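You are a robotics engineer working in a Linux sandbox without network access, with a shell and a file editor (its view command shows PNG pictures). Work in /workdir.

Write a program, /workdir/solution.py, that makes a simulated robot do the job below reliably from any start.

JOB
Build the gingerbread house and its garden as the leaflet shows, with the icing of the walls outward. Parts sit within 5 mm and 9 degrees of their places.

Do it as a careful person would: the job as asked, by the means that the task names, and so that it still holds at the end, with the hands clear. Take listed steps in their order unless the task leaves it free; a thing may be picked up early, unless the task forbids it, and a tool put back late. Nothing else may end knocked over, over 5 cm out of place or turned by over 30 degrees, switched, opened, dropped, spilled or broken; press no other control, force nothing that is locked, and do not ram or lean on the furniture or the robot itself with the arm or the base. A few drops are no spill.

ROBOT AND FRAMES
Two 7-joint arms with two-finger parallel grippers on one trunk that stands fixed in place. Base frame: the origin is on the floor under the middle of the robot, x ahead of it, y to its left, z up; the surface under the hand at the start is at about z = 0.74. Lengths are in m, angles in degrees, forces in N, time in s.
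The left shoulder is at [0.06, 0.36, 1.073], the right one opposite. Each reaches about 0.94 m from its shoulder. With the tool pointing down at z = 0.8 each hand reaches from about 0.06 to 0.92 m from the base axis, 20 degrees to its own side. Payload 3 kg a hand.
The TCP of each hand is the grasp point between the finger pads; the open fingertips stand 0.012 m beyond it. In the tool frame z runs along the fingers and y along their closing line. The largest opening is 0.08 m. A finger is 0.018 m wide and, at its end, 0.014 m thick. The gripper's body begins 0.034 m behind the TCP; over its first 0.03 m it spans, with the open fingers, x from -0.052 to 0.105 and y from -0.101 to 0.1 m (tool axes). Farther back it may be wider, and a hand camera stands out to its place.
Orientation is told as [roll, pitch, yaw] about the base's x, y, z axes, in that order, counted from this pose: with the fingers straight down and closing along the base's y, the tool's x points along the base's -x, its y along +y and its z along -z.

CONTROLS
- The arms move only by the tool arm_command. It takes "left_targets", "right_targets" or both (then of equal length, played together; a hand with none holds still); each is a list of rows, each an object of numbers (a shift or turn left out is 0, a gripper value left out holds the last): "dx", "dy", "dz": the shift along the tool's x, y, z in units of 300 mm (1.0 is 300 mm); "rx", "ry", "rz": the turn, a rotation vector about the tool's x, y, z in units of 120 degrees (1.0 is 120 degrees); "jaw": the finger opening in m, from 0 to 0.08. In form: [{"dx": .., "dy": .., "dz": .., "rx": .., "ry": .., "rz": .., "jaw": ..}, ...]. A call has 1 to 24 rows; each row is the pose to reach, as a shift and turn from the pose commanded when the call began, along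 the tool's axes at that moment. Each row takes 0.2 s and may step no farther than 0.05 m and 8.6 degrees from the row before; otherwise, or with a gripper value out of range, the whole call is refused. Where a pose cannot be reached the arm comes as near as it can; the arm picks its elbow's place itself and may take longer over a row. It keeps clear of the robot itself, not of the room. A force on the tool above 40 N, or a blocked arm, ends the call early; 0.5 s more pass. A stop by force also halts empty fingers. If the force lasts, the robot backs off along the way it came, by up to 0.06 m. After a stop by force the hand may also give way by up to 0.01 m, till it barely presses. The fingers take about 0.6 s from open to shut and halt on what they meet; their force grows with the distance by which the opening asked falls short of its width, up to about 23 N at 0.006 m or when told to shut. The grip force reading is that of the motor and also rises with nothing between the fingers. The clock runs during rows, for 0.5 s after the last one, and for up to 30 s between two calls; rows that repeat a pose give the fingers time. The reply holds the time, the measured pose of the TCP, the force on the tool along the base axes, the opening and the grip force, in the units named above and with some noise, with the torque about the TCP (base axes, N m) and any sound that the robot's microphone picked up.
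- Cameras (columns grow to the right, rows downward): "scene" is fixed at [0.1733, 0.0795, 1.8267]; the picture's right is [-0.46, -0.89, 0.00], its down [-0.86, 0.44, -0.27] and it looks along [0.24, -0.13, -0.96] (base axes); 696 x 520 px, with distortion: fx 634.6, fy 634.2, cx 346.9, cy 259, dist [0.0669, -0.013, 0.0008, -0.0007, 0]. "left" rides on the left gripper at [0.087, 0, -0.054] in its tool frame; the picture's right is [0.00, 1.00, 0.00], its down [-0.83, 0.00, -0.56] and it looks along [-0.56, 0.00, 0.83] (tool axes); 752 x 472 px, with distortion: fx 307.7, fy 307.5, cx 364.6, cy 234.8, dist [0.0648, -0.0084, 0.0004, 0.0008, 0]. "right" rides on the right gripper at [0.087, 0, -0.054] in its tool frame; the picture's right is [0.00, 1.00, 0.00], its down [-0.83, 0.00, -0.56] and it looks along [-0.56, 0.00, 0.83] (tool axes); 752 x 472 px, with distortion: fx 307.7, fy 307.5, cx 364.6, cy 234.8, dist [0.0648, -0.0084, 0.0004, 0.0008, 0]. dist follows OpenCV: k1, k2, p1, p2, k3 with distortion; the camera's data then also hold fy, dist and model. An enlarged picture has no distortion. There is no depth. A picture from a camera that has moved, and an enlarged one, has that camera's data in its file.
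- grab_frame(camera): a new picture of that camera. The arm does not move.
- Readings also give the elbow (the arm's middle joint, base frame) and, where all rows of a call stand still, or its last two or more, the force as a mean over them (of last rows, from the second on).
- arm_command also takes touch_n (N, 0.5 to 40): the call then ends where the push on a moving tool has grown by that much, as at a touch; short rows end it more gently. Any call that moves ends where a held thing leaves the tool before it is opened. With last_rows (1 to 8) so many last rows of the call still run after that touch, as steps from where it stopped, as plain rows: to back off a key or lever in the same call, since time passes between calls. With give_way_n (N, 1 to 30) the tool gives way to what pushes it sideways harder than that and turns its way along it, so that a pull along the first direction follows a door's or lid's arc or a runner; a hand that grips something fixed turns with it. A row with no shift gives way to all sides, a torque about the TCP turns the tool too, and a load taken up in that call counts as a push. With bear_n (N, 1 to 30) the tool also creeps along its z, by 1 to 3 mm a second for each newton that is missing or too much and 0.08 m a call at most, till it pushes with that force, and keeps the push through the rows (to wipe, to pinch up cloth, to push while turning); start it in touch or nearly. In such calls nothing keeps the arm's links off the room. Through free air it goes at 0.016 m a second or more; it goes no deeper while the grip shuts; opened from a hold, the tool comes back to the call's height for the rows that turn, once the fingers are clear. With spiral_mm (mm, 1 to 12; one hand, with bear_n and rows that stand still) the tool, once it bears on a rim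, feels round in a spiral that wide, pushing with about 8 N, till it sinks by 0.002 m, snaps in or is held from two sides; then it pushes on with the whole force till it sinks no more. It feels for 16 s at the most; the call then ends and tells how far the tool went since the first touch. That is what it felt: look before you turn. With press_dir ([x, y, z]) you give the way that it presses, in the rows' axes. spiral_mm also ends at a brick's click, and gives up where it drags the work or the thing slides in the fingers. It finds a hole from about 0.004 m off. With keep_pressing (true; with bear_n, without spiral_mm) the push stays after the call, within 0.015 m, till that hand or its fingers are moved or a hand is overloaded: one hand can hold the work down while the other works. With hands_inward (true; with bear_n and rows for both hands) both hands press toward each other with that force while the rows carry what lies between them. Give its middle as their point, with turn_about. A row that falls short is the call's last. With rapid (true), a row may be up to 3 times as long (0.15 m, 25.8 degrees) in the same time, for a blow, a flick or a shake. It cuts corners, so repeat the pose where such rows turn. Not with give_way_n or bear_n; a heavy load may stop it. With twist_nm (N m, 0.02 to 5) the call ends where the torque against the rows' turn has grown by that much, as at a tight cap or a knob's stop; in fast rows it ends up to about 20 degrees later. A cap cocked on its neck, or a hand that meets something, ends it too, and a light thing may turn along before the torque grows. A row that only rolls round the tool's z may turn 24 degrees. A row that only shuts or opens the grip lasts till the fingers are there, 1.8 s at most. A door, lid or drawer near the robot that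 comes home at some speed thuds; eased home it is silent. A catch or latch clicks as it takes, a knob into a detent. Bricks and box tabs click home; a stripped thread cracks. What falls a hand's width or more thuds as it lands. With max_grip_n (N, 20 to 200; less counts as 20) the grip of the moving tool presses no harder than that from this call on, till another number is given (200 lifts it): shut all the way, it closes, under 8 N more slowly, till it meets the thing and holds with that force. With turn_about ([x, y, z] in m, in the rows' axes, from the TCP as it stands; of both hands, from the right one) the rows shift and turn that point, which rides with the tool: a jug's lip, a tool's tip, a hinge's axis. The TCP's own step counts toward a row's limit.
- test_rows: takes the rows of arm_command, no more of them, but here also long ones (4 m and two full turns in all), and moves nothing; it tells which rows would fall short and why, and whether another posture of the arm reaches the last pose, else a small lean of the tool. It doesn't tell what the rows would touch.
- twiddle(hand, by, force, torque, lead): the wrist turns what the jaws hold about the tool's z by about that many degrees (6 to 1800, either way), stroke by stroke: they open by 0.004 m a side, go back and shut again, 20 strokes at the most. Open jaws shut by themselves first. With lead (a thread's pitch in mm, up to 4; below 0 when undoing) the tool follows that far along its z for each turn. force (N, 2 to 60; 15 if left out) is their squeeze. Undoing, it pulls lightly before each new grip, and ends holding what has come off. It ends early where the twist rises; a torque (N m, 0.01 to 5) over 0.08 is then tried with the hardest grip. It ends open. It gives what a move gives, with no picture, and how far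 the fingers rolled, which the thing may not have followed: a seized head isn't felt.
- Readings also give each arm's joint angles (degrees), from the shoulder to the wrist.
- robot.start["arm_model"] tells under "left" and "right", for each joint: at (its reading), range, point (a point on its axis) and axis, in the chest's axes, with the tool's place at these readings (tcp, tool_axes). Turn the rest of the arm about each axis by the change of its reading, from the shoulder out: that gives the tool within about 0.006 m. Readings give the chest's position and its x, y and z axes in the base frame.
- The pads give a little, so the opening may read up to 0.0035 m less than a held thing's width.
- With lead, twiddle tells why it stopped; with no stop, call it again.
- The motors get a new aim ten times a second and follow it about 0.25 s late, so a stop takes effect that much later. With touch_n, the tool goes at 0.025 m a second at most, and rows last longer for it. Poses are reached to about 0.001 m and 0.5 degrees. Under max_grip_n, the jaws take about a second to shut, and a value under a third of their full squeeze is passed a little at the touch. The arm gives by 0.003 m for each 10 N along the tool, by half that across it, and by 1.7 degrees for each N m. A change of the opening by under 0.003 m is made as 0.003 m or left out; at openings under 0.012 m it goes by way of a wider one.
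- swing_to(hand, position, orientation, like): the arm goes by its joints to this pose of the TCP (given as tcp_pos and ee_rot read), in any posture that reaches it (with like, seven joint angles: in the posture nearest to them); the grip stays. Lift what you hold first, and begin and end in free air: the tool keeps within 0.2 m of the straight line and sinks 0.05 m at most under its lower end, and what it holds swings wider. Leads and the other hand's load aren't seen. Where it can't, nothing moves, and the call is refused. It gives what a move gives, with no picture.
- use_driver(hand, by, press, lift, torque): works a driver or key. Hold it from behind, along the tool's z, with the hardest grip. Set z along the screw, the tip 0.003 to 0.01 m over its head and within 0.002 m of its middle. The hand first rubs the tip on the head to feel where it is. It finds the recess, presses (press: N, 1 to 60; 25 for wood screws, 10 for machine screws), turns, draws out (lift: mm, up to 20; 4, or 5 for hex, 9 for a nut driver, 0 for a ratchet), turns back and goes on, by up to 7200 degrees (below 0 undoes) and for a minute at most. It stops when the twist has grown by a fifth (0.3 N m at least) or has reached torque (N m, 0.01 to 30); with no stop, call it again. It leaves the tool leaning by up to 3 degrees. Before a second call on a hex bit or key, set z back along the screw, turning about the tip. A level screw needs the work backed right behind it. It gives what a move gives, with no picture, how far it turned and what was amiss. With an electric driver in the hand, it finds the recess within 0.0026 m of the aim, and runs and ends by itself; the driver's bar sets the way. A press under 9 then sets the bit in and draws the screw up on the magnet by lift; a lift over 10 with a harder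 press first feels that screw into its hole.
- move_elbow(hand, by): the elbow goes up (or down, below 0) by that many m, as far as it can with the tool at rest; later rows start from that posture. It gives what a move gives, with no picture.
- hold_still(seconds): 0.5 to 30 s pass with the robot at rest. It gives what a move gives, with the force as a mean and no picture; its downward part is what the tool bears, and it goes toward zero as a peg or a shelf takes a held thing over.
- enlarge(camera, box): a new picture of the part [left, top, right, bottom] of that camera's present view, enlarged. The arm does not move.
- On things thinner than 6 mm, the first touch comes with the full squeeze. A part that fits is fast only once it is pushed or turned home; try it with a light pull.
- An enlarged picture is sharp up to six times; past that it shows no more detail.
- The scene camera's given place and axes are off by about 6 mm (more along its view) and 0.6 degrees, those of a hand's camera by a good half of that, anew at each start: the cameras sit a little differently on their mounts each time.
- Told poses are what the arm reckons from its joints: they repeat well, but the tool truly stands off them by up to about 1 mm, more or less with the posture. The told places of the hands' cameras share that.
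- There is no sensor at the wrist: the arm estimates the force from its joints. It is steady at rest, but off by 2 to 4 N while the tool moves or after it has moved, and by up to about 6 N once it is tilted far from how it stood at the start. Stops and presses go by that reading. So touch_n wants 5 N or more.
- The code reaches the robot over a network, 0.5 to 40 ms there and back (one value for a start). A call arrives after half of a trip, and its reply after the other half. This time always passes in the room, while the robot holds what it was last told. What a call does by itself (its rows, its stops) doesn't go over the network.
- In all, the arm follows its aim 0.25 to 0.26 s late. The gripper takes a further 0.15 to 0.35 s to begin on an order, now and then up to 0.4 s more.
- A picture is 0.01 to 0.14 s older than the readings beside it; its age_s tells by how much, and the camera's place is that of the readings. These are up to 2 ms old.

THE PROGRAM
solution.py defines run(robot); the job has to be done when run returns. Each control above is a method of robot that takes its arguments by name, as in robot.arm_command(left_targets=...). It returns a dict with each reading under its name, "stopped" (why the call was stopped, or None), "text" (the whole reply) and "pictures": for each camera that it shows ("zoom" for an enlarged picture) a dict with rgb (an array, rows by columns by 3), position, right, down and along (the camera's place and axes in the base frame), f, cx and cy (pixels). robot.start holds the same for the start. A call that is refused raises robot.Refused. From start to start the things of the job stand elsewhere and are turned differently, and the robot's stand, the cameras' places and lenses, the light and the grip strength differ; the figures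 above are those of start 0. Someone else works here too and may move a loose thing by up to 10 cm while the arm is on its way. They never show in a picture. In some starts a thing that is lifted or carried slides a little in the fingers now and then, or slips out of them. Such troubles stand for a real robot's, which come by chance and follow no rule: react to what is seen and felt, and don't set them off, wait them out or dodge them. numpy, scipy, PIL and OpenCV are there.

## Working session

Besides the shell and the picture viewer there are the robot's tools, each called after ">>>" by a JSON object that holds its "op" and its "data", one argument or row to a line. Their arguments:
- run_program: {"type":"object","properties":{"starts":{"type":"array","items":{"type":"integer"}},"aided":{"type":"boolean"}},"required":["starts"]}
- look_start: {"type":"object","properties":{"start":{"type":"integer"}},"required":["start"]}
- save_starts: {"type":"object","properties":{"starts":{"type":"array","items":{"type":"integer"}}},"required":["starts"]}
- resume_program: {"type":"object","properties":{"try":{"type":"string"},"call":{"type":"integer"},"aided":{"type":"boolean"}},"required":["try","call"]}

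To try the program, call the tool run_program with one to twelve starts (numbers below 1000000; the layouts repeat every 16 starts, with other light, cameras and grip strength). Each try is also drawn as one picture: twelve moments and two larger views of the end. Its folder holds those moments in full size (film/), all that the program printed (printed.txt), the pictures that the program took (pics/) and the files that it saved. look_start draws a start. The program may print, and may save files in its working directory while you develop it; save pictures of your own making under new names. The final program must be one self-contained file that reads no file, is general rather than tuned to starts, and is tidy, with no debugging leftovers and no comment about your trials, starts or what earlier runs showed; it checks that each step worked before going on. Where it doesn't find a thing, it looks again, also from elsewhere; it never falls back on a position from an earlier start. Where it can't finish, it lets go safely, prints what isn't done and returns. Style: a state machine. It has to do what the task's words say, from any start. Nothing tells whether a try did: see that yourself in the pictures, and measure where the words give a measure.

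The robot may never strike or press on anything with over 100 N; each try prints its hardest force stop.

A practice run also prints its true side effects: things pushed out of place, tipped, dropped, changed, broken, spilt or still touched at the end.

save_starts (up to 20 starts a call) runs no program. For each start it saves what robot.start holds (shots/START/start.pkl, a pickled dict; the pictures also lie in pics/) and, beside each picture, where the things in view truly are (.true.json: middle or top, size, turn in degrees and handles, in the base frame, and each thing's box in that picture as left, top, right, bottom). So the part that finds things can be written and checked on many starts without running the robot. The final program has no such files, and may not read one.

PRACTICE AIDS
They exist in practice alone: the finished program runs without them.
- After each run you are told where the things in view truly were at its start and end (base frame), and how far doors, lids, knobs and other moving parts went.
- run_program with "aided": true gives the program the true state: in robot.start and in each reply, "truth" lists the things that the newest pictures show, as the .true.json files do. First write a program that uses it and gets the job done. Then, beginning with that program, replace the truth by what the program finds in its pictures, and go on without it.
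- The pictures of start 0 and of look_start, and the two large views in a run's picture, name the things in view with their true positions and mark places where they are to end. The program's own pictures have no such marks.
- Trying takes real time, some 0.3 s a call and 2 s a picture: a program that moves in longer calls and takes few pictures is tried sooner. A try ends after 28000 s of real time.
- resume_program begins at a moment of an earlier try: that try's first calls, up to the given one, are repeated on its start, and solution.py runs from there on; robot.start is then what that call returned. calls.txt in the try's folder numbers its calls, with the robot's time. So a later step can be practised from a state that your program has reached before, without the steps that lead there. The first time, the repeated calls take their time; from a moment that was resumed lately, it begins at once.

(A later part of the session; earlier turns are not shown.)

```bash
cd /workdir; cat dev/src/40_parts.py dev/src/50_arm.py
```

```text
# ---------------------------------------------------------------------------------------- parts

Hold = namedtuple("Hold", "tool width cost")
Kind = namedtuple("Kind", "name shape holds spins depth drops rests")
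Step = namedtuple("Step", "kind goal entry_turn aside", defaults=(0, 0))


def distance_to(bodies, points):
    """How far the points stay from the bodies, at the least; below zero where they reach into them."""
    return min((moved(inverse(body.pose), points) @ planes[:, :3].T + planes[:, 3]).max(1).min()
               for body in bodies for planes in body.shape.planes)


def hand_bodies(tool, opening):
    return [Body(PALM, tool)] + [Body(FINGER, tool @ side @ frame((0, opening / 2, 0))) for side in (np.eye(4), HALF_TURN)]


def holds(shape, width, places, tilts=(0,), plane=np.eye(4), contact=None):
    """Poses of the tool in the part's frame, closing along the y of the plane.

    Places are (x, z, cost) in that plane.  With a line of contact, a hold costs more the less of it the pads cover.
    """
    found = []
    for (x, z, cost), tilt, side in itertools.product(places, tilts, (np.eye(4), HALF_TURN)):
        tool = plane @ frame((x, 0, z), ry=tilt) @ DOWN @ side
        covered = 12.0
        if contact is not None:
            line = moved(inverse(tool) @ plane, np.linspace(*contact, 21))
            covered = ((np.abs(line[:, 0]) < 8.5) & (np.abs(line[:, 2] - 2.5) < 9)).mean() * norm(line[0] - line[-1])
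        palm, *fingers = hand_bodies(tool, width + 5)
        if covered > 3.5 and distance_to([palm], shape.skin) > 5 and distance_to(fingers, shape.skin) > 1:
            found.append(Hold(tool, width, cost + 2.5 * ramp(covered, 10, 3)))
    return found


def both_ways(shape, width, places, tilts, plane, contact=None):
    """Like holds, and the same mirrored in x."""
    return [hold for sign in (1, -1) for hold in holds(
        shape, width, [(sign * x, z, cost) for x, z, cost in places], [sign * tilt for tilt in tilts], plane, contact)]


def gumdrop_kind(name, shape):
    axis = ((0, 0, 1), (0, 0, 16))
    grips = (holds(shape, 17.5, [(x, z, x / 8) for x in (0, 4) for z in (15, 18, 21)], (0,), contact=axis)
             + holds(shape, 17.5, [(x, z, x / 20) for x in (0, 4, 7) for z in (15, 18, 21)], (20, 30, 36, 42, 48), contact=axis)
             + holds(shape, 17.5, [(7, z, 0.3) for z in (9, 12)], (42, 48, 60, 90, 135), contact=axis)
             + holds(shape, 17.5, [(0, 2, 0.5), (4, 2, 1)], (135, 180), contact=axis)
             + holds(shape, 20, [(x, 6, 1) for x in (0, 4)], plane=frame((0, 0, 10), rx=90)))
    return Kind(name, shape, grips, shape.spins, 6, ((0.8, 0), (2, 0.3), (3.5, 1.5)),
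                (frame(), frame((0, 0, 9), ry=91.8), frame((0, 0, 20), ry=180)))


ONE_WAY = np.eye(4)[None]
ACROSS = frame(rz=90)
SLOT_DROPS = ((1.5, 0), (5, 0.3), (8, 0.8))
LYING_PLATE = (frame((0, 0, 4), rx=90), frame((0, 0, 4), rx=-90))


def plate_kind(name, shape, heights, tilts=(0,), spins=ONE_WAY, depth=14, drops=SLOT_DROPS):
    places = [(0, z, 0.4 * rank) for rank, z in enumerate(heights)]
    return Kind(name, shape, holds(shape, 8, places, tilts), spins, depth, drops, LYING_PLATE)


FRONT_GABLE = plate_kind("front gable", GABLE, (70, 76), (0, 15, -15))
BACK_GABLE = FRONT_GABLE._replace(name="back gable")
SIDE_WALL = plate_kind("side wall", WALL, (44, 48, 52))
TREE_FOOT = plate_kind("lower tree half", LOWER_TREE, (38, 42, 48), (0, 15, -15), LOWER_TREE.spins)
TREE_TOP = plate_kind("upper tree half", UPPER_TREE, (62, 65, 68, 71, 74), (0, 15, -15), UPPER_TREE.spins, 33,
                      ((5, 0), (9, 0.2), (13, 0.4), (17, 0.8), (21, 1.5)))
FENCE_PANEL = plate_kind("fence", FENCE, (18, 22, 26, 29, 32), (0, 15, -15, 30, -30, 45, -45))
ROOF_PANEL = Kind("roof panel", ROOF,
                  holds(ROOF, 20, [(0, 22, 0)]) + holds(ROOF, 20, [(0, 22, 1)], plane=ACROSS)
                  + holds(ROOF, 20, [(0, 24, 1.2)], (18, -18, 35, -35)),
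                  ROOF.spins, 0, ((2.0, 0),), (frame(),))
SUGAR_STICK = Kind("sugar stick", STICK,
                   holds(STICK, 14, [(x, z, cost + abs(z) / 25) for x, cost in ((6, 0), (7.5, 0.6), (9, 2))
                                     for z in (0, -20, 20, -40, 40)], (90,))
                   + holds(STICK, 14, [(9.5, z, 1.5 + abs(z) / 25) for z in (0, -20, 20, -40, 40)], (62, 118)),
                   STICK.spins, 0, ((2.5, 0), (4.5, 0.4), (6.5, 1.5)), (frame((0, 0, 7), ry=90),))
CANDY_CANE = Kind("candy cane", CANE,
                  holds(CANE, 9.8, [(4, 48, 0), (8, 54, 0.1), (12, 55, 0.3), (17, 54, 0.5), (12, 60, 0.9)], (0, 15, -15, 30, -30))
                  + both_ways(CANE, 33.8, [(0, 47, 0.5)], (10, 20, 30), frame((12, 0, 0), rz=90))
                  + both_ways(CANE, 33.8, [(8.5, 44, 2), (11.5, 45, 3)], (45, 90), frame((12, 0, 0), rz=90)),
                  ONE_WAY, 14, SLOT_DROPS, (frame((0, 0, 4.9), rx=90), frame((0, 0, 4.9), rx=-90)))
LOLLY = Kind("lollipop", LOLLIPOP,
             holds(LOLLIPOP, 10, [(0, 3, 0), (4, 4, 0.3), (-4, 4, 0.3)], (0, 20, -20, 35, -35, 50, -50, 65, -65, 80, -80))
             + both_ways(LOLLIPOP, 29.3, [(0, 0, 0), (9, 0, 0), (11.7, 1, 0), (11.7, 2.5, 0)], (40, 50, 60, 90), ACROSS,
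                         ((-5, 0, 0), (5, 0, 0)))
             + both_ways(LOLLIPOP, 4.6, [(9, z, 2) for z in (-27, -38)], (90,), ACROSS),
             LOLLIPOP.spins, 14, SLOT_DROPS, (frame((0, 0, 5), rx=90), frame((0, 0, 15), ry=77.7)))
RED_DROP = gumdrop_kind("red gumdrop", RED_GUMDROP)
GREEN_DROP = gumdrop_kind("green gumdrop", GREEN_GUMDROP)

# The steps of the leaflet, in the base's frame: x to the right as seen from the garden, y to the back.
# The icing of a plate is on its -y face.  A side wall comes down askew, since it only just fits between the gables.
# A roof panel is let go a little nearer to the ridge, from where it slides against the lips of the gables.
STEPS = [Step(FRONT_GABLE, frame((0, -16, 0))), Step(BACK_GABLE, frame((0, 76, 0), rz=180)),
         Step(SIDE_WALL, frame((42, 30, 0), rz=90), 28), Step(SIDE_WALL, frame((-42, 30, 0), rz=-90), 28),
         Step(ROOF_PANEL, frame((-30.7, 30, 75.1), ry=-35), aside=2.2),
         Step(ROOF_PANEL, frame((30.7, 30, 75.1), ry=35), aside=-2.2),
         Step(SUGAR_STICK, frame((0, 30, 102), rx=90)),
         Step(TREE_FOOT, frame((108, 44, 0))), Step(TREE_FOOT, frame((-108, 44, 0))),
         Step(TREE_TOP, frame((108, 44, 0), rz=90)), Step(TREE_TOP, frame((-108, 44, 0), rz=90)),
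         Step(LOLLY, frame((-116, -38, 46))),
         Step(CANDY_CANE, frame((-62, -52, 0), rz=180)), Step(CANDY_CANE, frame((62, -52, 0))),
         Step(RED_DROP, frame((-21, -52, -6))), Step(GREEN_DROP, frame((21, -52, -6))),
         Step(GREEN_DROP, frame((-21, -90, -6))), Step(RED_DROP, frame((21, -90, -6))),
         Step(FENCE_PANEL, frame((98, -90, 0))), Step(FENCE_PANEL, frame((-98, -90, 0)))]
PEGGED = (CANDY_CANE, LOLLY)

# Where the kit keeps its parts, in the frames of the rack and of the board.  Parts with no place lie loose.
RACK_PARTS = [(FRONT_GABLE, frame((42, 55, 0))), (BACK_GABLE, frame((-42, 110, 0))),
              (TREE_TOP, frame((70, 110, -14))), (TREE_TOP, frame((-70, 55, -14)))]
RACK_PARTS += [(kind, frame((x, y, 0))) for kind, y in ((SIDE_WALL, 0), (TREE_FOOT, -55), (FENCE_PANEL, -110))
               for x in (53, -53)]
BOARD_PARTS = [(CANDY_CANE, frame((-80, -65.5, 0), ry=3)), (CANDY_CANE, frame((56, -65.5, 0), ry=3)),
               (ROOF_PANEL, None), (ROOF_PANEL, None), (SUGAR_STICK, None), (LOLLY, frame((0, -65.5, 46))),
               (RED_DROP, None), (RED_DROP, None), (GREEN_DROP, None), (GREEN_DROP, None)]


class Part(Body):
    """A part of the kit: where it is believed to be, the slab that it stands in and the step that it has done."""

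    def __init__(self, kind, slab, pose):
        super().__init__(kind.shape, pose)
        self.kind, self.slab, self.step, self.detours = kind, slab, None, 0

    @property
    def marks(self):
        return moved(self.pose, self.shape.core)

    @property
    def foot(self):
        """The end of the part that goes into a hole; else its middle."""
        return moved(self.pose, (0, 0, self.shape.corners[:, 2].min())) if self.kind.depth else self.centre

    @property
    def pegged(self):
        return any(self.kind is kind for kind in PEGGED)


def refine(kind, pose, views, scene, floor):
    """The best fit of a loose part near a pose; where the part could rest flat on the ground, that is preferred."""
    shape, free = kind.shape, fit(Body(kind.shape, pose), views, scene)
    turn, sink, doubt = (181, 15, 0.2) if shape.radius < 20 else (25, 7, 0.04)
    centre, rests, scores = moved(free.pose, shape.centre), [], [(free.quality - doubt, free)]
    options = [frame(rz=yaw) @ rest for rest in kind.rests for yaw in range(0, 360, 5)]
    for rest in sorted(options, key=lambda option: difference(shape, option, free.pose)[1]):
        if difference(shape, rest, free.pose)[1] < turn and all(difference(shape, rest, old)[1] > 40 for old in rests):
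            rests.append(rest)
    for rest, level in itertools.product(rests, np.unique(floor(centre + box((-4, 4), (-4, 4), (0,))))):
        middle = moved(rest, shape.centre)
        if abs(level + middle[2] - centre[2]) < sink:
            rest = shifted(rest, np.r_[centre[:2] - middle[:2], level])
            found = fit(Body(shape, rest), views, scene, (5, 5, 0.6, 0.3, 0.3, 25), (5, 3.5, 2, 1.5),
                        frame(moved(rest, shape.centre)))
            scores.append((found.quality - 0.1 * (rest[2, 2] < -0.9), found))
    return max(scores, key=lambda pair: pair[0])[1]


# ----------------------------------------------------------------------------------------- arms

class Setback(Exception):
    """A step did not go as planned."""


class Chain:
    """The joints of an arm: where they put the tool, and which of their angles put it at a pose."""

    EASE = np.array([0, 10, 0, 110, 0, 65, -45.0])
    GIVE = np.array([100, 80, 80, 80, 110, 90, 170.0])
    SEEDS = np.array([(q3 / -2, 15, q3, 110, q5, 65, q7) for q3, q5 in ((0, 0), (50, -70), (-50, 70), (30, 70), (-30, -70))
                      for q7 in (-160, -45, 70)])

    def __init__(self, model, chest):
        self.zero = np.array(model["at"])
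        self.low, self.high = np.array(model["range"]).T
        self.axes = unit(np.array(model["axis"])) @ chest[:3, :3].T
        self.points = moved(chest, 1000 * np.array(model["point"]))
        self.tool = chest @ told_pose(model["tcp"], model["tool_axes"])
        self.crosses = np.cross(np.eye(3), self.axes[:, None])

    def forward(self, joints):
        """The tool's poses, and the points and axes of the joints, for rows of joint angles."""
        turns = np.radians(joints - self.zero)[..., None, None]
        turns = np.eye(3) + np.sin(turns) * self.crosses + (1 - np.cos(turns)) * (self.crosses @ self.crosses)
        pose, points, axes = np.tile(np.eye(4), (len(joints), 1, 1)), [], []
        for k in range(7):
            points.append(pose[:, :3, :3] @ self.points[k] + pose[:, :3, 3])
            axes.append(pose[:, :3, :3] @ self.axes[k])
            pose[:, :3, :3] = pose[:, :3, :3] @ turns[:, k]
            pose[:, :3, 3] = points[k] - pose[:, :3, :3] @ self.points[k]
        return pose @ self.tool, np.stack(points, 1), np.stack(axes, 1)

    def strain(self, joints):
        """How awkward each posture is."""
        room = np.minimum(joints - self.low, self.high - joints)
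        return (((joints - self.EASE) / self.GIVE) ** 2 + 3 * ramp(room, 28, 0) ** 2).sum(-1)

    def solve(self, goal, joints, relax):
        """Steers rows of joint angles to the pose, easing their strain if told to; also tells which got there."""
        for left in range(30 if relax else 10, -1, -1):
            pose, points, axes = self.forward(joints)
            slopes = np.concatenate([np.cross(axes, pose[:, None, :3, 3] - points) / 300, axes], 2)
            miss = np.c_[(goal[:3, 3] - pose[:, :3, 3]) / 300,
                         Rotation.from_matrix(goal[:3, :3] @ pose[:, :3, :3].transpose(0, 2, 1)).as_rotvec()]
            square = slopes.transpose(0, 2, 1) @ slopes
            drift = np.zeros_like(joints)
            if relax and left > 4:
                nudge = np.eye(7) * 0.5
                drift = np.clip(6 * (self.strain(joints[:, None] - nudge) - self.strain(joints[:, None] + nudge)), -0.2, 0.2)
            step = np.linalg.solve(square + 0.002 * np.eye(6), miss[..., None] - slopes.transpose(0, 2, 1) @ drift[..., None])
            step = np.degrees((slopes @ step)[..., 0] + drift)
            joints = np.clip(joints + step / np.maximum(np.abs(step).max(1, keepdims=True) / 25, 1), self.low + 3, self.high - 3)
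        return joints, (norm(miss) < 0.004) & (np.linalg.eigvalsh(square)[:, 0] > 0.07 ** 2)

    def follow(self, joints, goal):
        """The posture that an arm would come to on a straight way to the goal, or None."""
        joints, reached = self.solve(goal, joints[None], False)
        return joints[0] if reached[0] else None

    def spheres(self, joints):
        """Balls that hold the arm from the elbow to the flange, as centres for each posture, and radii."""
        pose, points, _ = self.forward(joints)
        elbow, wrist = points[:, 3], points[:, 4]
        centres = [elbow + share * (wrist - elbow) for share in (0, 0.25, 0.5, 0.75, 1)]
        centres = np.concatenate([np.stack(centres, 1), moved(pose, [(0, 0, -215), (0, 0, -150)])], 1)
        return centres, np.array([95, 95, 80, 75, 72, 62, 60.0])


def told_pose(position, axes):
    pose = frame(1000 * np.array(position))
    pose[:3, :3] = Rotation.from_matrix(np.array(axes).T).as_matrix()
    return pose


class Rig:
    """The robot, its latest readings and its two arms."""

    def __init__(self, robot):
        self.robot, self.readings = robot, robot.start
        self.arms = [Arm(self, "left"), Arm(self, "right")]

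    def call(self, control, **arguments):
        try:
            reply = getattr(self.robot, control)(**arguments)
        except self.robot.Refused as refusal:
            raise Setback(f"{control} was refused: {refusal}") from refusal
        if "left_tcp_pos" in reply:
            self.readings = reply
        return reply


class Arm:
    """One arm with its gripper and its camera.

    Its load is the part that it holds, at the pose held in the tool's frame.  Its mishaps are the poses
    of the tool at which something has gone wrong in the present step.
    """

    def __init__(self, rig, name):
        self.rig, self.name, self.side = rig, name, 1 if name == "left" else -1
        start = rig.readings
        self.chain = Chain(start["arm_model"][name], told_pose(start["chest position"], start["chest axes"]))
        self.picture = start["pictures"][name]
        self.shift, self.gain = np.zeros(3), np.ones(3)
        self.load, self.held, self.pinched, self.mishaps = None, None, 0.0, []
        self.mount = inverse(self.tool) @ told_pose(self.picture["position"],
                                                    [self.picture[axis] for axis in ("right", "down", "along")])

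    def reading(self, name):
        return np.array(self.rig.readings[f"{self.name}_{name}"], float)

    @property
    def tool(self):
        return frame(1000 * self.reading("tcp_pos") + self.shift, *self.reading("ee_rot")) @ DOWN

    @property
    def joints(self):
        return self.reading("joint angles")

    @property
    def opening(self):
        return 1000 * float(self.reading("grip_width"))

    @property
    def squeeze(self):
        return float(self.reading("gripper_force"))

    @property
    def other(self):
        return self.rig.arms[self.side > 0]

    def command(self, rows, **options):
        return self.rig.call("arm_command", **{f"{self.name}_targets": rows}, **options)["stopped"]

    def grip(self, opening):
        self.command([{"jaw": float(np.clip(opening, 0, 80)) / 1000}] * 3, max_grip_n=20)

    def pinch(self, width):
        """Closes on a thing of this width just firmly enough to carry it, since most of the parts are soft."""
        self.grip(width - 3.7)
        if self.squeeze < 4:
            self.grip(width - 6.7)
        self.pinched = self.opening

    @property
    def gripping(self):
        return self.squeeze > 1.5 and self.opening > self.pinched - 2.5

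    def rows(self, goal, pace, lead=None):
        """The rows of a straight move to the goal; with a lead, the first row goes to that pose."""
        first, last = np.zeros(6) if lead is None else offset(self.tool, lead), offset(self.tool, goal)
        count = int(np.ceil(max(norm((last - first)[:3]) / pace, norm((last - first)[3:]) / 6, 1)))
        steps = np.linspace(first, last, count + 1)[lead is None:] / (300, 300, 300, 120, 120, 120)
        return [dict(zip(("dx", "dy", "dz", "rx", "ry", "rz"), step.tolist())) for step in steps]

    def glide(self, goal, pace=20.0, touch=None, lead=None):
        """Moves straight to the goal, by pace in each row.  Returns whether it got there without a stop."""
        for _ in range(8):
            rows = self.rows(goal, pace, lead)
            if self.command(rows[:24], **({"touch_n": touch} if touch else {})):
                return False
            if len(rows) <= 24:
                break
            lead = None
        miss = offset(self.tool, goal)
        return norm(miss[:3]) < 5 and norm(miss[3:]) < 3

    def move(self, goal, pace=20.0, touch=None):
        """Like glide, where the way should be free."""
        if not self.glide(goal, pace, touch):
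            raise Setback(f"the {self.name} hand was held up")

    def swing(self, joints):
        """Swings to a posture.  Returns whether the robot knew a way there."""
        goal = self.chain.forward(joints[None])[0][0]
        turn = Rotation.from_matrix((goal @ DOWN)[:3, :3]).as_euler("xyz", degrees=True)
        try:
            reply = self.rig.call("swing_to", hand=self.name, position=((goal[:3, 3] - self.shift) / 1000).tolist(),
                                  orientation=turn.tolist(), like=joints.tolist())
        except Setback:
            return False
        if reply["stopped"]:
            raise Setback(f"the {self.name} arm was stopped: {reply['stopped']}")
        return True

    def camera(self, tool):
        """The camera as it would stand with the tool at a pose."""
        return Camera(self.picture, tool @ self.mount,
                      hand_bodies(tool, self.opening) + hand_bodies(self.other.tool, self.other.opening))

    def look(self, point=None, radius=None):
        """Takes a picture; with a point, an enlarged one that shows the given radius round it."""
        self.rig.call("hold_still", seconds=0.5)
        camera, picture = self.camera(self.tool), None
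        if point is not None:
            half = max(radius * camera.focus[0] / norm(point - camera.origin), camera.size[1] / 8)
            half = half * camera.size / camera.size[1]
            if half[1] < camera.size[1] / 2.6:
                middle = np.clip(camera.project(point)[0], half, camera.size - half)
                window = np.r_[middle - half, middle + half].astype(int).tolist()
                picture = self.rig.call("enlarge", camera=self.name, box=window)["pictures"]["zoom"]
        picture = picture or self.rig.call("grab_frame", camera=self.name)["pictures"][self.name]
        return View(picture, camera.pose, camera.hands, self.gain)
```

```bash
cd /workdir; cat dev/src/60_plan.py
```

```text
# ------------------------------------------------------------------------------------- planning

class Relief:
    """The height of the scene over each square millimetre.  A hand clear of it is also clear on its way up."""

    CORNER, SIZE = np.array([100, -850]), (1700, 950)
    MARGINS = (0.6, 1, 2, 3, 5, 8, 24)

    def __init__(self, bodies, table):
        height = np.full(self.SIZE, table, np.float32)
        for body in bodies:
            for corners, planes in zip(body.shape.pieces, body.shape.planes):
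                corners = moved(body.pose, corners)[:, :2] - self.CORNER
                (x0, y0), (x1, y1) = np.clip([corners.min(0), corners.max(0) + 2], 0, self.SIZE[::-1]).astype(int)
                x, y = np.meshgrid(np.arange(x0, x1) + self.CORNER[0], np.arange(y0, y1) + self.CORNER[1])
                enter, leave = crossing(planes, moved(inverse(body.pose), np.stack([x, y, 0 * x], -1)), body.pose[2, :3])
                height[y0:y1, x0:x1] = np.maximum(height[y0:y1, x0:x1], np.where(enter < leave, leave, 0))
        self.levels, grown = [], 0
        for margin in self.MARGINS:
            for _ in range(grown, int(margin)):
                grown += 1
                height = cv2.dilate(height, cv2.getStructuringElement(cv2.MORPH_RECT if grown % 2 == 0 else cv2.MORPH_CROSS, (3, 3)))
            self.levels.append(height.ravel())

    def clearance(self, points, most=8):
        """For each set of points, the margin by which it stands clear; below zero where it does not."""
        cells = np.clip(points[..., :2] - self.CORNER + 0.5, 0, np.subtract(self.SIZE[::-1], 1)).astype(int)
        cells = cells[..., 1] * self.SIZE[1] + cells[..., 0]
        return np.max([np.minimum((points[..., 2] - level[cells]).min(-1), margin)
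                       for margin, level in zip(self.MARGINS, self.levels) if margin <= most], 0)

    def hand_clearance(self, tools, opening):
        """The same for a hand at each of some poses; its body needs more room than its fingers."""
        fingers = np.vstack([moved(body.pose, FINGER.skin) for body in hand_bodies(np.eye(4), opening)[1:]])
        room = self.clearance(moved(tools, np.vstack([fingers[::6], PALM.corners])), 0.6)
        free = room > 0
        if free.any():
            room[free] = np.minimum(self.clearance(moved(tools[free], fingers)),
                                    self.clearance(moved(tools[free], PALM.skin)) * 1.25 - 2)
        return room


def tightness(room):
    """The cost of passing things at this distance."""
    return np.where(room >= 0.9, 6 / np.maximum(room, 0.9) - 0.75, np.inf)


def backed_off(tool, distance=18.0):
    """The tool drawn back from a grip, as steeply as the open fingers allow."""
    closing = tool[..., :3, 1]
    return shifted(tool, distance * unit(UP - closing * closing[..., 2:]))


# The room left between the part and each open finger, how far the tool stands off the part's middle, and the cost.
# A loose part in a tight place may be gripped off its middle: the fingers nudge it there.
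GAPS = ((7, 0, 0), (4, 0, 0.4), (2.5, 0, 1.2))
NUDGES = ((4, 2.8, 1.8), (4, -2.8, 1.8), (3, 4, 3.5), (3, -4, 3.5))

Stance = namedtuple("Stance", "cost tool gap drop joints")
Plan = namedtuple("Plan", "cost arm hold pick target")


class Planner:
    """Chooses postures, grips, ways and viewpoints for an arm among the things of a scene."""

    BALL = unit(np.vstack([turned([(1, 0), (0.8, -0.6), (0.4, -0.9)], 8), -UP]))
    HAND = np.array([(0, -65, -70), (0, 0, -70), (0, 65, -70), (85, 0, -65), (0, 0, 0), (0, 0, 55.0)])
    LIFTS = (0, 35, 70, 110, 160, 220, 290)
    WAYPOINTS = ((430, 330, 1130, 0), (350, 540, 1120, 20), (480, 150, 1120, -45), (480, 300, 1080, 80), (420, 300, 1100, -100))

    def __init__(self, arm, relief):
        self.arm, self.chain, self.relief, self.known = arm, arm.chain, relief, {}
        self.others = None

    def hand_points(self):
        """Points on the hand and on what it holds, in the tool's frame."""
        load = [Body(self.arm.load.shape, self.arm.held)] if self.arm.load else []
        return np.vstack([moved(body.pose, body.shape.skin[::2]) for body in hand_bodies(np.eye(4), self.arm.opening) + load])

    def outline(self, chain, joints):
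        """The balls of an arm and of its hand."""
        centres, radii = chain.spheres(joints)
        return (np.concatenate([centres, moved(chain.forward(joints)[0], self.HAND)], 1),
                np.r_[radii, 55, 55, 55, 35, 55, 55])

    def slack(self, joints, of_other=False):
        """By how much the arm in each posture keeps farther than it must off the scene, the trunk and the other arm."""
        centres, radii = self.outline(self.chain, joints)
        points = (centres[:, :7, None] + radii[:7, None, None] * self.BALL).reshape(len(joints), -1, 3)
        slacks = [self.relief.clearance(points) - 8, (norm(centres[..., :2]) - radii - 130).min(1),
                  (centres[:, 4:, 0] - radii[4:] - 110).min(1)]
        if of_other:
            other = self.arm.other
            others, sizes = self.outline(other.chain, other.joints[None] if self.others is None else self.others)
            slacks.append((norm(centres[:, None, :, None] - others[:, None]) - radii[:, None] - sizes - 25).min((1, 2, 3)))
        return np.minimum(np.array(slacks).T, 0)

    def posture(self, tool, lift=0.0, of_other=False):
        """The cost and the joint angles of the best posture for the pose from which the tool can also rise, or None."""
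        joints, reached = self.chain.solve(tool, np.vstack([self.chain.SEEDS, self.arm.joints]), True)
        joints = joints[reached & ~self.slack(joints, of_other).any(1)]
        costs = self.chain.strain(joints) + norm(joints - self.arm.joints) / 400
        for k in np.argsort(costs)[:4]:
            above = self.chain.follow(joints[k], raised(tool, lift)) if lift else joints[k]
            if above is not None:
                return costs[k] + max(self.chain.strain(above) - self.chain.strain(joints[k]), 0), joints[k]
        return None

    def stances(self, tools, width, drops, gaps, turn=None):
        """The best way to stand at each of these poses of the tool with the fingers open, the cheapest first."""
        tools = tools[(tools[:, 2, 2] < -0.35) & (np.abs(tools[:, 2, 1]) < 0.62)]
        highest = moved(raised(tools, drops[-1][0]), PALM.skin[::9])
        tools = tools[self.relief.clearance(highest, 0.6) > 0]
        least, best = np.full(len(tools), np.inf), {}
        for (drop, drop_cost), (gap, aside, gap_cost) in itertools.product(drops, gaps):
            index = np.flatnonzero(least > drop_cost + gap_cost)
            if not index.size:
                continue
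            poses = tools[index] @ frame((0, aside, 0))
            room = self.relief.hand_clearance(raised(poses, drop), width + 2 * gap)
            askew = (np.abs(poses[:, 2, 1]) > 0.08) & (room > 0)
            if askew.any():
                room[askew] = np.minimum(room[askew], self.relief.hand_clearance(
                    backed_off(raised(poses[askew], drop)), width + 2 * gap))
            if turn is not None:
                room = np.minimum(room, self.relief.hand_clearance(turn @ poses, width))
            for k, pose, cost in zip(index, poses, tightness(room) + drop_cost + gap_cost):
                if cost < least[k]:
                    least[k] = cost
                    best[k] = Stance(cost + (angle(pose[:3, 2], -UP) / 50) ** 2, pose, gap, drop, None)
        return sorted(best.values(), key=lambda stance: stance.cost)

    def best_stance(self, stances, bound=np.inf):
        """The stance that is cheapest with its posture and the mishaps near it counted, or None."""
        best = None
        for stance in stances:
            if stance.cost >= bound:
                break
            tool = raised(stance.tool, stance.drop)
            key = tuple(np.round(np.r_[tool[:3, :3].ravel() * 12, tool[:3, 3] / 60]))
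                self.known[key] = self.posture(tool, 90)
            if self.known[key]:
                mishaps = sum(norm(offset(tool, other) / (30, 30, 30, 25, 25, 25)) < 1 for other in self.arm.mishaps)
                cost = stance.cost + 0.5 * self.known[key][0] + 2.5 * mishaps
                joints = self.chain.follow(self.known[key][1], tool) if cost < bound else None
                if joints is not None and all(self.chain.follow(joints, raised(tool, lift)) is not None for lift in (50, 90)):
                    bound, best = cost, stance._replace(cost=cost, joints=joints)
        return best

    def pickings(self, part):
        """The holds by which the part can be taken where it is, each with its stances."""
        poses, gaps = levelled(part.kind, part.pose) @ part.kind.spins, GAPS if part.slab else GAPS + NUDGES
        found = [(hold, self.stances(poses @ hold.tool, hold.width, ((0, 0),), gaps)) for hold in part.kind.holds]
        return [(hold, stances) for hold, stances in found if stances]

    def placings(self, kind, grip, width, target):
        """The stances for setting down a part that is held with the tool at grip in its frame."""
        tools = levelled(kind, target.pose) @ kind.spins @ grip
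        return self.stances(tools, width, target.drops, GAPS, target.entry if target.turn else None)

    def plan(self, kind, pickings, target, bound=np.inf):
        """The cheapest way to bring a part to the target with one of the holds by which it can be taken, or None."""
        options, best = [], None
        for hold, pick in pickings:
            if hold.cost + pick[0].cost < bound and (place := self.placings(kind, hold.tool, hold.width, target)):
                options.append((hold.cost + pick[0].cost + place[0].cost, hold, pick, place))
        for least, hold, pick, place in sorted(options, key=lambda option: option[0]):
            if least >= bound:
                break
            pick = self.best_stance(pick, bound - hold.cost - place[0].cost)
            place = pick and self.best_stance(place, bound - hold.cost - pick.cost)
            if place:
                bound = hold.cost + pick.cost + place.cost
                best = Plan(bound, self.arm, hold, pick, target)
        return best

    def way(self, origin, goal):
        """From one posture to another: how far to rise first, and the postures before and after the swing; or None."""
        points = self.hand_points()

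        def ends(joints):
            tool = self.chain.forward(joints[None])[0][0]
            for lift in self.LIFTS:
                joints = self.chain.follow(joints, raised(tool, lift)) if lift else joints
                if joints is None:
                    return
                if self.relief.clearance(moved(raised(tool, lift), points), 24) >= 18:
                    yield lift, joints

        tight = self.slack(origin[None], True)
        for (rise, start), (_, end) in sorted(itertools.product(ends(origin), ends(goal)), key=lambda p: p[0][0] + p[1][0]):
            path = np.linspace(start, end, 5 + int(np.abs(end - start).max() / 2.5))
            if (self.relief.clearance(moved(self.chain.forward(path)[0], points), 24) >= 15).all():
                slack = self.slack(path, True)
                if (slack >= 1.2 * np.minimum(tight, np.maximum(slack[0], -20) * (0, 1, 1, 0))).all():
                    return rise, start, end
        return None

    def routes(self, goal):
        """The chains of ways that lead to a posture: the direct one, and those by way of a high pose."""
        if direct := self.way(self.arm.joints, goal):
            yield [direct]
        for x, y, z, yaw in self.WAYPOINTS:
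            if via := self.posture(frame((x, y * self.arm.side, z), rz=yaw * self.arm.side) @ DOWN, of_other=True):
                if (second := self.way(via[1], goal)) and (first := self.way(self.arm.joints, via[1])):
                    yield [first, second]

    def legs(self, start, end):
        """The postures at which to break a swing so that the tool keeps near straight lines."""
        places = self.chain.forward(np.linspace(start, end, 9))[0][:, :3, 3]
        bow = norm(places - np.linspace(places[0], places[-1], 9)).max()
        if bow < 110 and places[:, 2].min() > places[[0, -1], 2].min() - 25 and np.abs(end - start).max() < 130:
            return [end]
        return self.legs(start, (start + end) / 2) + self.legs((start + end) / 2, end)

    def travel(self, goal, route):
        """Brings the tool to the goal: up, across by swings of the joints, and down.  Returns whether it could."""
        for rise, start, end in route:
            if rise:
                self.arm.move(raised(self.arm.tool, rise))
            if not all(self.arm.swing(posture) for posture in self.legs(start, end)):
                return False
        if norm(offset(self.arm.tool, goal)) > 6:
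            self.arm.move(goal, 5.0, touch=12)
        return True

    def go(self, tool):
        """Travels to a pose in the best posture for it.  Returns whether there was a way."""
        posture = self.posture(tool, of_other=True)
        return bool(posture) and self.visit([(tool, posture[1])])

    def visit(self, stops):
        """Travels to the first of some poses with postures to which there is a way.  Returns whether there was one."""
        return any(self.travel(tool, route) for tool, joints in stops[:5] for route in self.routes(joints))

    def aimed(self, point, distance, yaw, slant):
        """The tool's pose at which its camera looks at the point, from a slant off the vertical."""
        tool = frame(ry=angle(self.arm.mount[:3, 2], UP) - slant, rz=yaw) @ DOWN
        camera = tool @ self.arm.mount
        return shifted(tool, point - distance * camera[:3, 2] - camera[:3, 3])

    def viewpoints(self, point, distances, slants, worth, yaws=range(0, 360, 30)):
        """Reachable poses for a look at the point, with their postures, the best first by what each camera is worth."""
        tools = np.array([self.aimed(point, *choice) for choice in itertools.product(distances, yaws, slants)])
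        tools = tools[self.relief.clearance(moved(tools, self.hand_points()), 24) >= 20]
        costs = [norm(tool[:3, 3] - point) / 250 - worth(self.arm.camera(tool)) for tool in tools]
        found = []
        for k in np.argsort(costs):
            if len(found) > 2 and costs[k] > found[0][0]:
                break
            if posture := self.posture(tools[k], of_other=True):
                found = sorted(found + [(costs[k] + 0.25 * posture[0], tools[k], posture[1])], key=lambda entry: entry[0])
        return [entry[1:] for entry in found]


def levelled(kind, pose):
    """The pose; of a round part, the one of its equal poses in which its y axis lies level."""
    if len(kind.spins) <= 2 or abs(pose[2, 2]) > 0.99:
        return pose
    return pose @ frame(rz=heading(pose[2, :2]))


class Target:
    """Where to set a part down: its pose, the slab that takes it, how deep it goes in and how high it may be let go.

    A target with a step is the part's place in the house.
    """

    def __init__(self, pose, slab=None, depth=0, drops=((0.8, 0), (2, 1)), step=None):
        self.slab, self.depth, self.drops, self.step = slab, depth, drops, step
        self.local = inverse(slab.pose) @ pose if slab else pose
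        self.turn = step.entry_turn if step else 0

    @property
    def pose(self):
        return self.slab.pose @ self.local if self.slab else self.local

    @property
    def entry(self):
        """The motion that lifts the part from its place to where it is turned straight on its way down."""
        middle = frame(self.pose[:3, 3])
        return raised(middle @ frame(rz=self.turn), self.depth + 12) @ inverse(middle)
```

```bash
cd /workdir; cat dev/src/65_world.py
```

```text
# ---------------------------------------------------------------------------------------- world

class World:
    """What is believed about the things on the table, and the looks that keep the belief true."""

    TABLE = ((150, 950), (-750, 750))
    OVERLOOKS = ((480, 240, 1120), (400, 300, 1200), (560, 200, 1180))
    GAUGE_VIEWS = ((0, 0), (45, 39), (-45, 44), (-135, 34), (-90, 4), (-90, 35), (90, 30))
    STANDING = (1.5, 1.5, 0.5, 1.5, 1.0, 1.5)

    def __init__(self, rig):
        self.rig, self.arms = rig, rig.arms
        self.base, self.rack, self.board = self.slabs = [Body(BASE), Body(RACK), Body(BOARD)]
        self.parts, self.leaflets, self.table = [], [], 740.0

    def scene(self, *without):
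        return [body for body in self.slabs + self.parts if body.pose is not None and body not in without]

    def waiting(self):
        """The parts that are in sight, not held and not yet built in."""
        return [part for part in self.scene(*self.slabs, *(arm.load for arm in self.arms)) if part.step is None]

    def floor(self, points):
        return ground(points, self.slabs, self.table)

    def relief(self, *without, extra=()):
        beside = [] if self.rack.pose is None else [Body(NEIGHBOURS, self.rack.pose)]
        return Relief([*self.scene(*without), *self.leaflets, *beside, *extra], self.table)

    def planner(self, arm):
        return Planner(arm, self.relief(arm.load))

    def nearest_arms(self, point):
        return self.arms if point[1] > self.base.centre[1] else self.arms[::-1]

    def shift(self, slab, pose):
        """Believes the slab to be at the pose, with all that stands in it."""
        for part in self.scene(*self.slabs):
            if part.slab is slab:
                part.pose = pose @ inverse(slab.pose) @ part.pose
        slab.pose = pose

    def park(self, arm):
        """Takes the arm out of the way, up and to its own side; the other one first if that is the only way."""
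        for mover in (arm, arm.other, arm):
            rest = frame((350, 540 * mover.side, 1120), rz=20 * mover.side) @ DOWN
            if (norm(offset(mover.tool, rest)) < 20 or self.planner(mover).go(rest)) and mover is arm:
                return
        raise Setback(f"no free way for the {arm.name} arm")

    def bring(self, arm, tool, joints):
        """Travels with an arm, after taking the other one away if it stands in the way."""
        planner = self.planner(arm)
        if planner.slack(joints[None], True).any() or not planner.way(arm.joints, joints):
            self.park(arm.other)
        if not planner.visit([(tool, joints)]):
            self.park(arm.other)
            if not planner.go(tool):
                raise Setback(f"no free way for the {arm.name} arm")

    def overlook(self):
        """Views from high above, and the rough poses of the base, the rack and the board in them."""
        views, known = [], self.base.pose is not None
        yaws = heading(self.base.pose[:3, 0]) + np.arange(-45, 46, 3) if known else range(0, 360, 3)
        for x, y, z in self.OVERLOOKS:
            for arm in self.arms:
                self.planner(arm).go(frame((x, y * arm.side, z), ry=20) @ DOWN)
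            views += [arm.look() for arm in self.arms]
            base = match_template(views, WHITE, self.table + BASE_HEIGHT, slab_template(BASE), self.TABLE, 4, yaws)
            trays = match_template(views, WOOD | GINGER, self.table + TRAY_HEIGHT, slab_template(RACK), self.TABLE, 4,
                                   range(-180, 0, 3), 2)
            found = base + sorted(trays, key=lambda peak: -peak[1][1, 3])
            if min(score for score, _ in found) > (0.15 if known else 0.3):
                return views, [fit(Body(slab.shape, pose), views, [], SLIDING, (12, 6, 4)).pose
                               for slab, (_, pose) in zip(self.slabs, found)]
        raise Setback("the base, the rack and the board were not all found")

    def recheck(self):
        """Looks whether the base, the rack or the board has been moved, and follows it.  Returns whether one has."""
        moves = [(slab, pose) for slab, pose in zip(self.slabs, self.overlook()[1])
                 if norm(offset(slab.pose, pose) / (6, 6, 20, 9, 9, 2.5)) > 1]
        for slab, pose in moves:
            self.shift(slab, pose)
        for slab, _ in moves:
            self.sweep(slab, self.waiting())
        return bool(moves)

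    def gauge(self, arm):
        """Views of the empty base from several sides, each with the base's fit in it."""
        shots, planner = [], self.planner(arm)
        for yaw, slant in self.GAUGE_VIEWS:
            tool = planner.aimed(self.base.pose[:3, 3], 270, yaw * arm.side, slant)
            if len(shots) < 5 and planner.go(tool):
                view = arm.look()
                found = fit(self.base, [view], [], (10, 10, 8, 0.7, 0.7, 3), (12, 6, 3))
                found = fit(Body(BASE, found.pose), [view], [], FREE, (2, 1.5))
                if found.quality > 0.4:
                    shots.append((view, found))
        if len(shots) < 3:
            raise Setback(f"the {arm.name} camera did not see the base well")
        return shots

    def survey(self):
        """Finds the slabs, calibrates the cameras on the base and then finds the leaflets and the parts."""
        self.parts = []
        views, (self.base.pose, self.rack.pose, self.board.pose) = self.overlook()
        views = dict(zip(views, itertools.cycle(self.arms)))
        back = moved(self.base.pose, BASE.corners)[:, 0].max()
        self.leaflets = [Body(LEAFLET, frame((back + 20, y, self.table), rz=-90)) for y in (-460, 0, 460)]
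        shots = []
        for arm in self.arms[::-1]:
            self.park(arm.other)
            shots += [(arm, view, found) for view, found in self.gauge(arm)]
        mounts, shifts, self.base.pose = calibrate([(self.arms.index(arm), view.pose, found) for arm, view, found in shots],
                                                   self.base.pose)
        views.update({view: arm for arm, view, _ in shots})
        for arm, mount, shift in zip(self.arms, mounts, shifts):
            whites = [view.tint(moved(found.pose, BASE.core * (1, 1, 0))) for by, view, found in shots if by is arm]
            gain = 1 / np.median(whites, 0)
            arm.mount, arm.shift, arm.gain = arm.mount @ mount, arm.shift + shift, arm.gain * gain
            for view in (view for view, by in views.items() if by is arm):
                view.pose, view.rgb, view.maps = shifted(view.pose @ mount, shift), view.rgb * np.float32(gain), {}
        peaks = match_template(list(views), WHITE, self.table, leaflet_template, ((back - 40, 1000), (-700, 900)), 4,
                               range(-130, -50, 2), 2)
        self.leaflets = [Body(LEAFLET, pose) for score, pose in peaks if score > 0.55] or self.leaflets
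        for slab, kit in ((self.rack, RACK_PARTS), (self.board, BOARD_PARTS)):
            self.parts += [Part(kind, None if home is None else slab, None if home is None else slab.pose @ home)
                           for kind, home in kit]
        self.sweep(self.rack, self.parts[:len(RACK_PARTS)])
        self.sweep(self.board, self.parts[len(RACK_PARTS):])

    def sweep(self, slab, parts, aside=(0, 0, 0)):
        """Looks over a slab, or beside it, from three sides, and finds the parts anew."""
        middle = slab.pose[:3, 3] + (-20, 25 * (slab is self.board), 0) + aside
        points = middle + box((-120, 0, 120), (-150, 0, 150), (25,))
        views = self.views_of(points, self.scene(), 3, (320,), (5, 30), None)
        self.follow(slab, views, 0 if slab is not self.base else 1)
        self.locate(parts, views, middle)

    def locate(self, parts, views, middle):
        """Checks the parts against the views, and searches round the middle for those that are not where they were."""
        for part in parts:
            if part.pose is not None and sum(view.sees(part.marks, self.scene(part), 8).mean() for view in views) > 1.2:
                found = self.fit_part(part, views)
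                if found.quality > (0.25 if part.slab else 0.5):
                    part.pose = found.pose
                else:
                    part.pose = part.slab = None
        area = np.r_[middle[:2] - 260, self.table + 3], np.r_[middle[:2] + 260, self.table + 80]
        for part in parts * 2:
            if part.pose is None:
                fits = Search(part.shape, views, self.scene(), self.floor).fits(area)
                if fits and fits[0].quality > 0.55:
                    part.pose = fits[0].pose
                    part.pose = self.fit_part(part, views).pose

    def fit_part(self, part, views):
        """The fit of a part near where it is believed to be, standing in its hole or lying loose."""
        if part.slab is None:
            return refine(part.kind, part.pose, views, self.scene(part), self.floor)
        foot = shifted(part.pose, part.pose[:3, 2] * (part.slab.pose[2, 3] - part.pose[2, 3]))
        spread = self.STANDING if part.shape.colours[0] == GINGER else (1.5, 1.5, 0.7, 2, 2, 20)
        return fit(part, views, self.scene(part), spread, axes=foot)

    def gather(self, views, count, middle, radius, distances, slants, worth, witness=None):
        """Adds views of a place until there are count of them, each from the viewpoint that is then worth most.

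        They are taken by the nearer arm if it can, or else by the witness, a planner for the arm that holds nothing.
        """
        for arm in [witness.arm] if witness else sorted(self.nearest_arms(middle), key=lambda arm: bool(arm.load)):
            if len(views) < count and not witness:
                self.park(arm.other)
            planner = witness or self.planner(arm)
            while len(views) < count and planner.visit(planner.viewpoints(middle, distances, slants, worth)):
                views.append(arm.look(middle if radius else None, radius))

    def views_of(self, points, scene, count, distances, slants, radius):
        """Views that show most of the points, from different sides."""
        views, middle = [], points.mean(0)

        def worth(camera):
            apart = min([angle(middle - camera.origin, middle - view.origin) for view in views], default=0)
            return 4 * camera.sees(points, scene, 8).mean() + 2 * ramp(apart, 0, 60)

        self.gather(views, count, middle, radius, distances, slants, worth)
        if len(views) < 2:
            raise Setback("a place cannot be looked at")
        return views

    def study(self, part):
        """Close views of a part from different sides."""
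        return self.views_of(part.marks, self.scene(part), 2, (210, 270), (15, 35, 50), part.shape.radius + 25)

    def examine(self, part, view, witness=None):
        """Two views, corrected by the base, that add most to what a given view tells about a part; and that view."""
        views, scene, point, told = [view] if view else [], self.scene(part) + self.leaflets, part.foot, {}

        def worth(camera):
            told.update({seen: seen.information(part, scene, point) for seen in views if seen not in told})
            known = np.diag([3.0, 3, 3, 6, 6, 6]) ** 2
            known = inverse(inverse(known) + sum(told.values()) + camera.information(part, scene, point))
            return -1.5 * np.log(np.diag(known) @ (1, 1, 0.4, 0.1, 0.1, 0.05 * (len(part.kind.spins) <= 2)))

        stations = ((300, 380, 460), (45, 57, 68)) if witness else ((230, 300), (20, 40, 58))
        self.gather(views, len(views) + 2, (part.centre + point) / 2, part.shape.radius + 45, *stations, worth, witness)
        for seen in views[bool(view):]:
            self.anchor(seen, point)
        return views[::-1]

    def anchor(self, view, point):
        """Corrects the view's pose by the base as it shows round a point, and returns the correction."""
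        found = fit(self.base, [view], self.scene(self.base), (1, 1, 0.7, 0.03, 0.03, 0.15), (3, 2, 1.5), frame(point))
        correction = self.base.pose @ inverse(found.pose)
        view.pose = correction @ view.pose
        return correction

    def follow(self, slab, views, least=1):
        """Follows a slab that was pushed a little, by more than least.  Returns whether the views show it there."""
        found = fit(slab, views, self.scene(slab), (5, 5, 0.7, 0.03, 0.03, 1.5), (10, 5, 2.5, 1.5))
        change, quality = offset(slab.pose, found.pose), found.quality if len(views) > 1 else found.last
        if quality > 0.4 and max(norm(change[:2]) / 2, abs(change[5]) / 0.8) > least:
            self.shift(slab, slab.pose @ frame((*change[:2], 0), rz=change[5]))
        return quality > 0.4

    def judge(self, part, step, views, bar):
        """Fits a part near its place in the house.  Returns the fit and whether it is as good as the bar and in place."""
        found = fit_either(part, views, self.scene(part), (0.7, 0.7, 1, 0.8, 0.8, 1.2), (3, 3, 4, 5, 5, 6), 0.08)
        return found, found.quality > bar and self.in_place(part.kind, found.pose, step)

    def in_place(self, kind, pose, step):
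        place = self.base.pose @ step.goal
        shift, turn = difference(kind.shape, pose, place)
        return shift < 4.3 and turn < 7.5 and (len(kind.spins) > 1 or pose[:3, 1] @ place[:3, 1] > 0)


class Strategy:
    """Decides by which arm and grip a part is moved, and where it is laid down in between if one grip will not do."""

    def __init__(self, world):
        self.world = world

    def goal(self, step):
        base = self.world.base
        return Target(base.pose @ shifted(step.goal, (step.aside, 0, 0)), base, step.kind.depth, step.kind.drops, step)

    def planners(self, part, relief):
        return [Planner(arm, relief) for arm in self.world.nearest_arms(part.centre)]

    @staticmethod
    def cheapest(planners, kind, pickings, target, bound=np.inf):
        """The best plan of the nearer arm, unless the other has a much better one; or None."""
        plan = planners[0].plan(kind, pickings, target, bound)
        if not plan or plan.cost > 5:
            return planners[1].plan(kind, pickings, target, plan.cost - 1.5 if plan else bound) or plan
        return plan

    def direct(self, part, target):
        """The plan for bringing the part to the target with one grip, or None."""
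        planners = self.planners(part, self.world.relief(part))
        return self.cheapest(planners, part.kind, planners[0].pickings(part), target)

    def shelves(self, part, shun):
        """Targets at which the part could rest on the board, the roomiest first; shun is a part to keep away from."""
        board, others = self.world.board, [other for other in self.world.waiting() if other is not part]
        spots = moved(board.pose, box(range(-90, 91, 15), range(-120, 121, 15), (0,)))
        room = np.full(len(spots), 100.0)
        for other in others:
            tall = other is shun or other.marks[:, 2].max() > board.pose[2, 3] + 35
            room = np.minimum(room, norm(spots[:, None, :2] - other.marks[:, :2]).min(1) - 40 * tall)
        room -= norm(spots - board.centre) / 5
        relief, rest = self.world.relief(part), part.kind.rests[int(part.pose[2, 2] < -0.7 and part.shape.radius < 20)]
        rest = shifted(rest, -moved(rest, part.shape.centre) * (1, 1, 0))
        for _ in range(4):
            spot = spots[np.argmax(room)]
            room[norm(spots - spot) < 55] = -np.inf
            for yaw in range(0, 360, 360 if len(part.kind.spins) > 2 and rest[2, 2] > 0.9 else 45):
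                pose = frame(spot, rz=heading(board.pose[:3, 0]) + yaw) @ rest
                points = moved(pose, part.shape.skin)
                if ((np.abs(moved(inverse(board.pose), points)[:, :2]) < (112, 147)).all()
                        and relief.clearance(points + 9 * UP) >= 8):
                    yield Target(pose)

    def detour(self, part, target, shun, bound):
        """The plan for setting the part down so that it is easy to bring to the target from there; or None.

        It is laid on the board or, if it is pegged and due, stood in its own hole at another turn.
        """
        planners, best = self.planners(part, self.world.relief(part)), None
        pickings, stages = planners[0].pickings(part), list(self.shelves(part, shun))
        if part.pegged and not shun and not part.slab:
            stages += [Target(target.pose @ frame(rz=yaw), target.slab, target.depth, target.drops)
                       for yaw in range(45, 360 // len(part.kind.spins), 45)]
        for stage in stages if pickings else ():
            plan = self.cheapest(planners, part.kind, pickings, stage, bound)
            if not plan or (best and best.cost < plan.cost + 0.5 and norm(best.target.pose[:3, 3] - stage.pose[:3, 3]) > 50
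                            and not stage.slab and bound < 30):
                continue
            onward = planners[0].pickings(Part(part.kind, stage.slab, stage.pose))
            onward = self.cheapest(planners, part.kind, onward, target, bound - plan.cost)
            total = plan.cost + (onward.cost if onward else 30 if shun or not (part.detours or part.slab) else np.inf)
            if total < bound:
                bound, best = total, plan
        return best

    def within_reach(self, part, *without, extra=()):
        """Whether the part could be gripped, with some things taken away and others added."""
        planners = self.planners(part, self.world.relief(part, *without, extra=extra))
        return any(planner.best_stance(stances, 11 - hold.cost)
                   for hold, stances in planners[0].pickings(part) for planner in planners)

    def obstacle(self, part):
        """The loose or pegged part that has to be moved before this one can be gripped, or None."""
        near = sorted((other for other in self.world.waiting()
                       if other is not part and other.detours < 2 and other.slab is not self.world.rack),
                      key=lambda other: norm(other.centre - part.centre) + 100 * (other.kind is CANDY_CANE))[:5]
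        for count in (1, 2, 3):
            for group in itertools.combinations(near, count):
                if self.within_reach(part, *group):
                    return next((other for other in group if self.within_reach(other)), None)
        return None

    def drag(self, part):
        """The arm, the stance and the shift by which shut fingers can draw a part to where it can be gripped; or None."""
        relief, top = self.world.relief(part), moved(part.pose, part.shape.pieces[0])
        tools = np.array([frame((*top.mean(0)[:2], top[:, 2].max() + 12), rz=yaw) @ DOWN for yaw in range(0, 360, 15)])
        yaws = heading(part.pose[:3, 2]) + np.arange(0, 360, 180 if part.kind is SUGAR_STICK else 45)
        for distance, yaw in itertools.product(range(25, 130, 20), yaws):
            shifts = np.linspace(0, distance, 8)[:, None] * frame(rz=yaw)[:3, 0]
            if (relief.clearance(part.marks + shifts[:, None] + UP, 0.6).min() > 0
                    and np.ptp(self.world.floor(part.centre + shifts)) < 1
                    and all(self.within_reach(Part(part.kind, None, shifted(part.pose, share * shifts[-1])), part)
                            for share in (0.85, 1))):
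                costs = tightness(np.min([relief.hand_clearance(shifted(tools, shift), 0) for shift in shifts], 0))
                stances = [Stance(costs[k], tools[k], 0, 0, None) for k in np.argsort(costs)]
                for planner in self.planners(part, relief):
                    if stance := planner.best_stance(stances):
                        return planner.arm, stance, shifts[-1]
        return None

    def endangered(self, step):
        """A loose part that could no longer be gripped once the step is done, or None."""
        loose = [part for part in self.world.waiting() if not part.slab]
        built = Body(step.kind.shape, self.goal(step).pose)
        for part in loose:
            if (part.kind is not step.kind and not part.detours and norm(part.centre - built.centre) < 220
                    and not self.within_reach(part, *loose, extra=[built]) and self.within_reach(part, *loose)):
                return part
        return None
```

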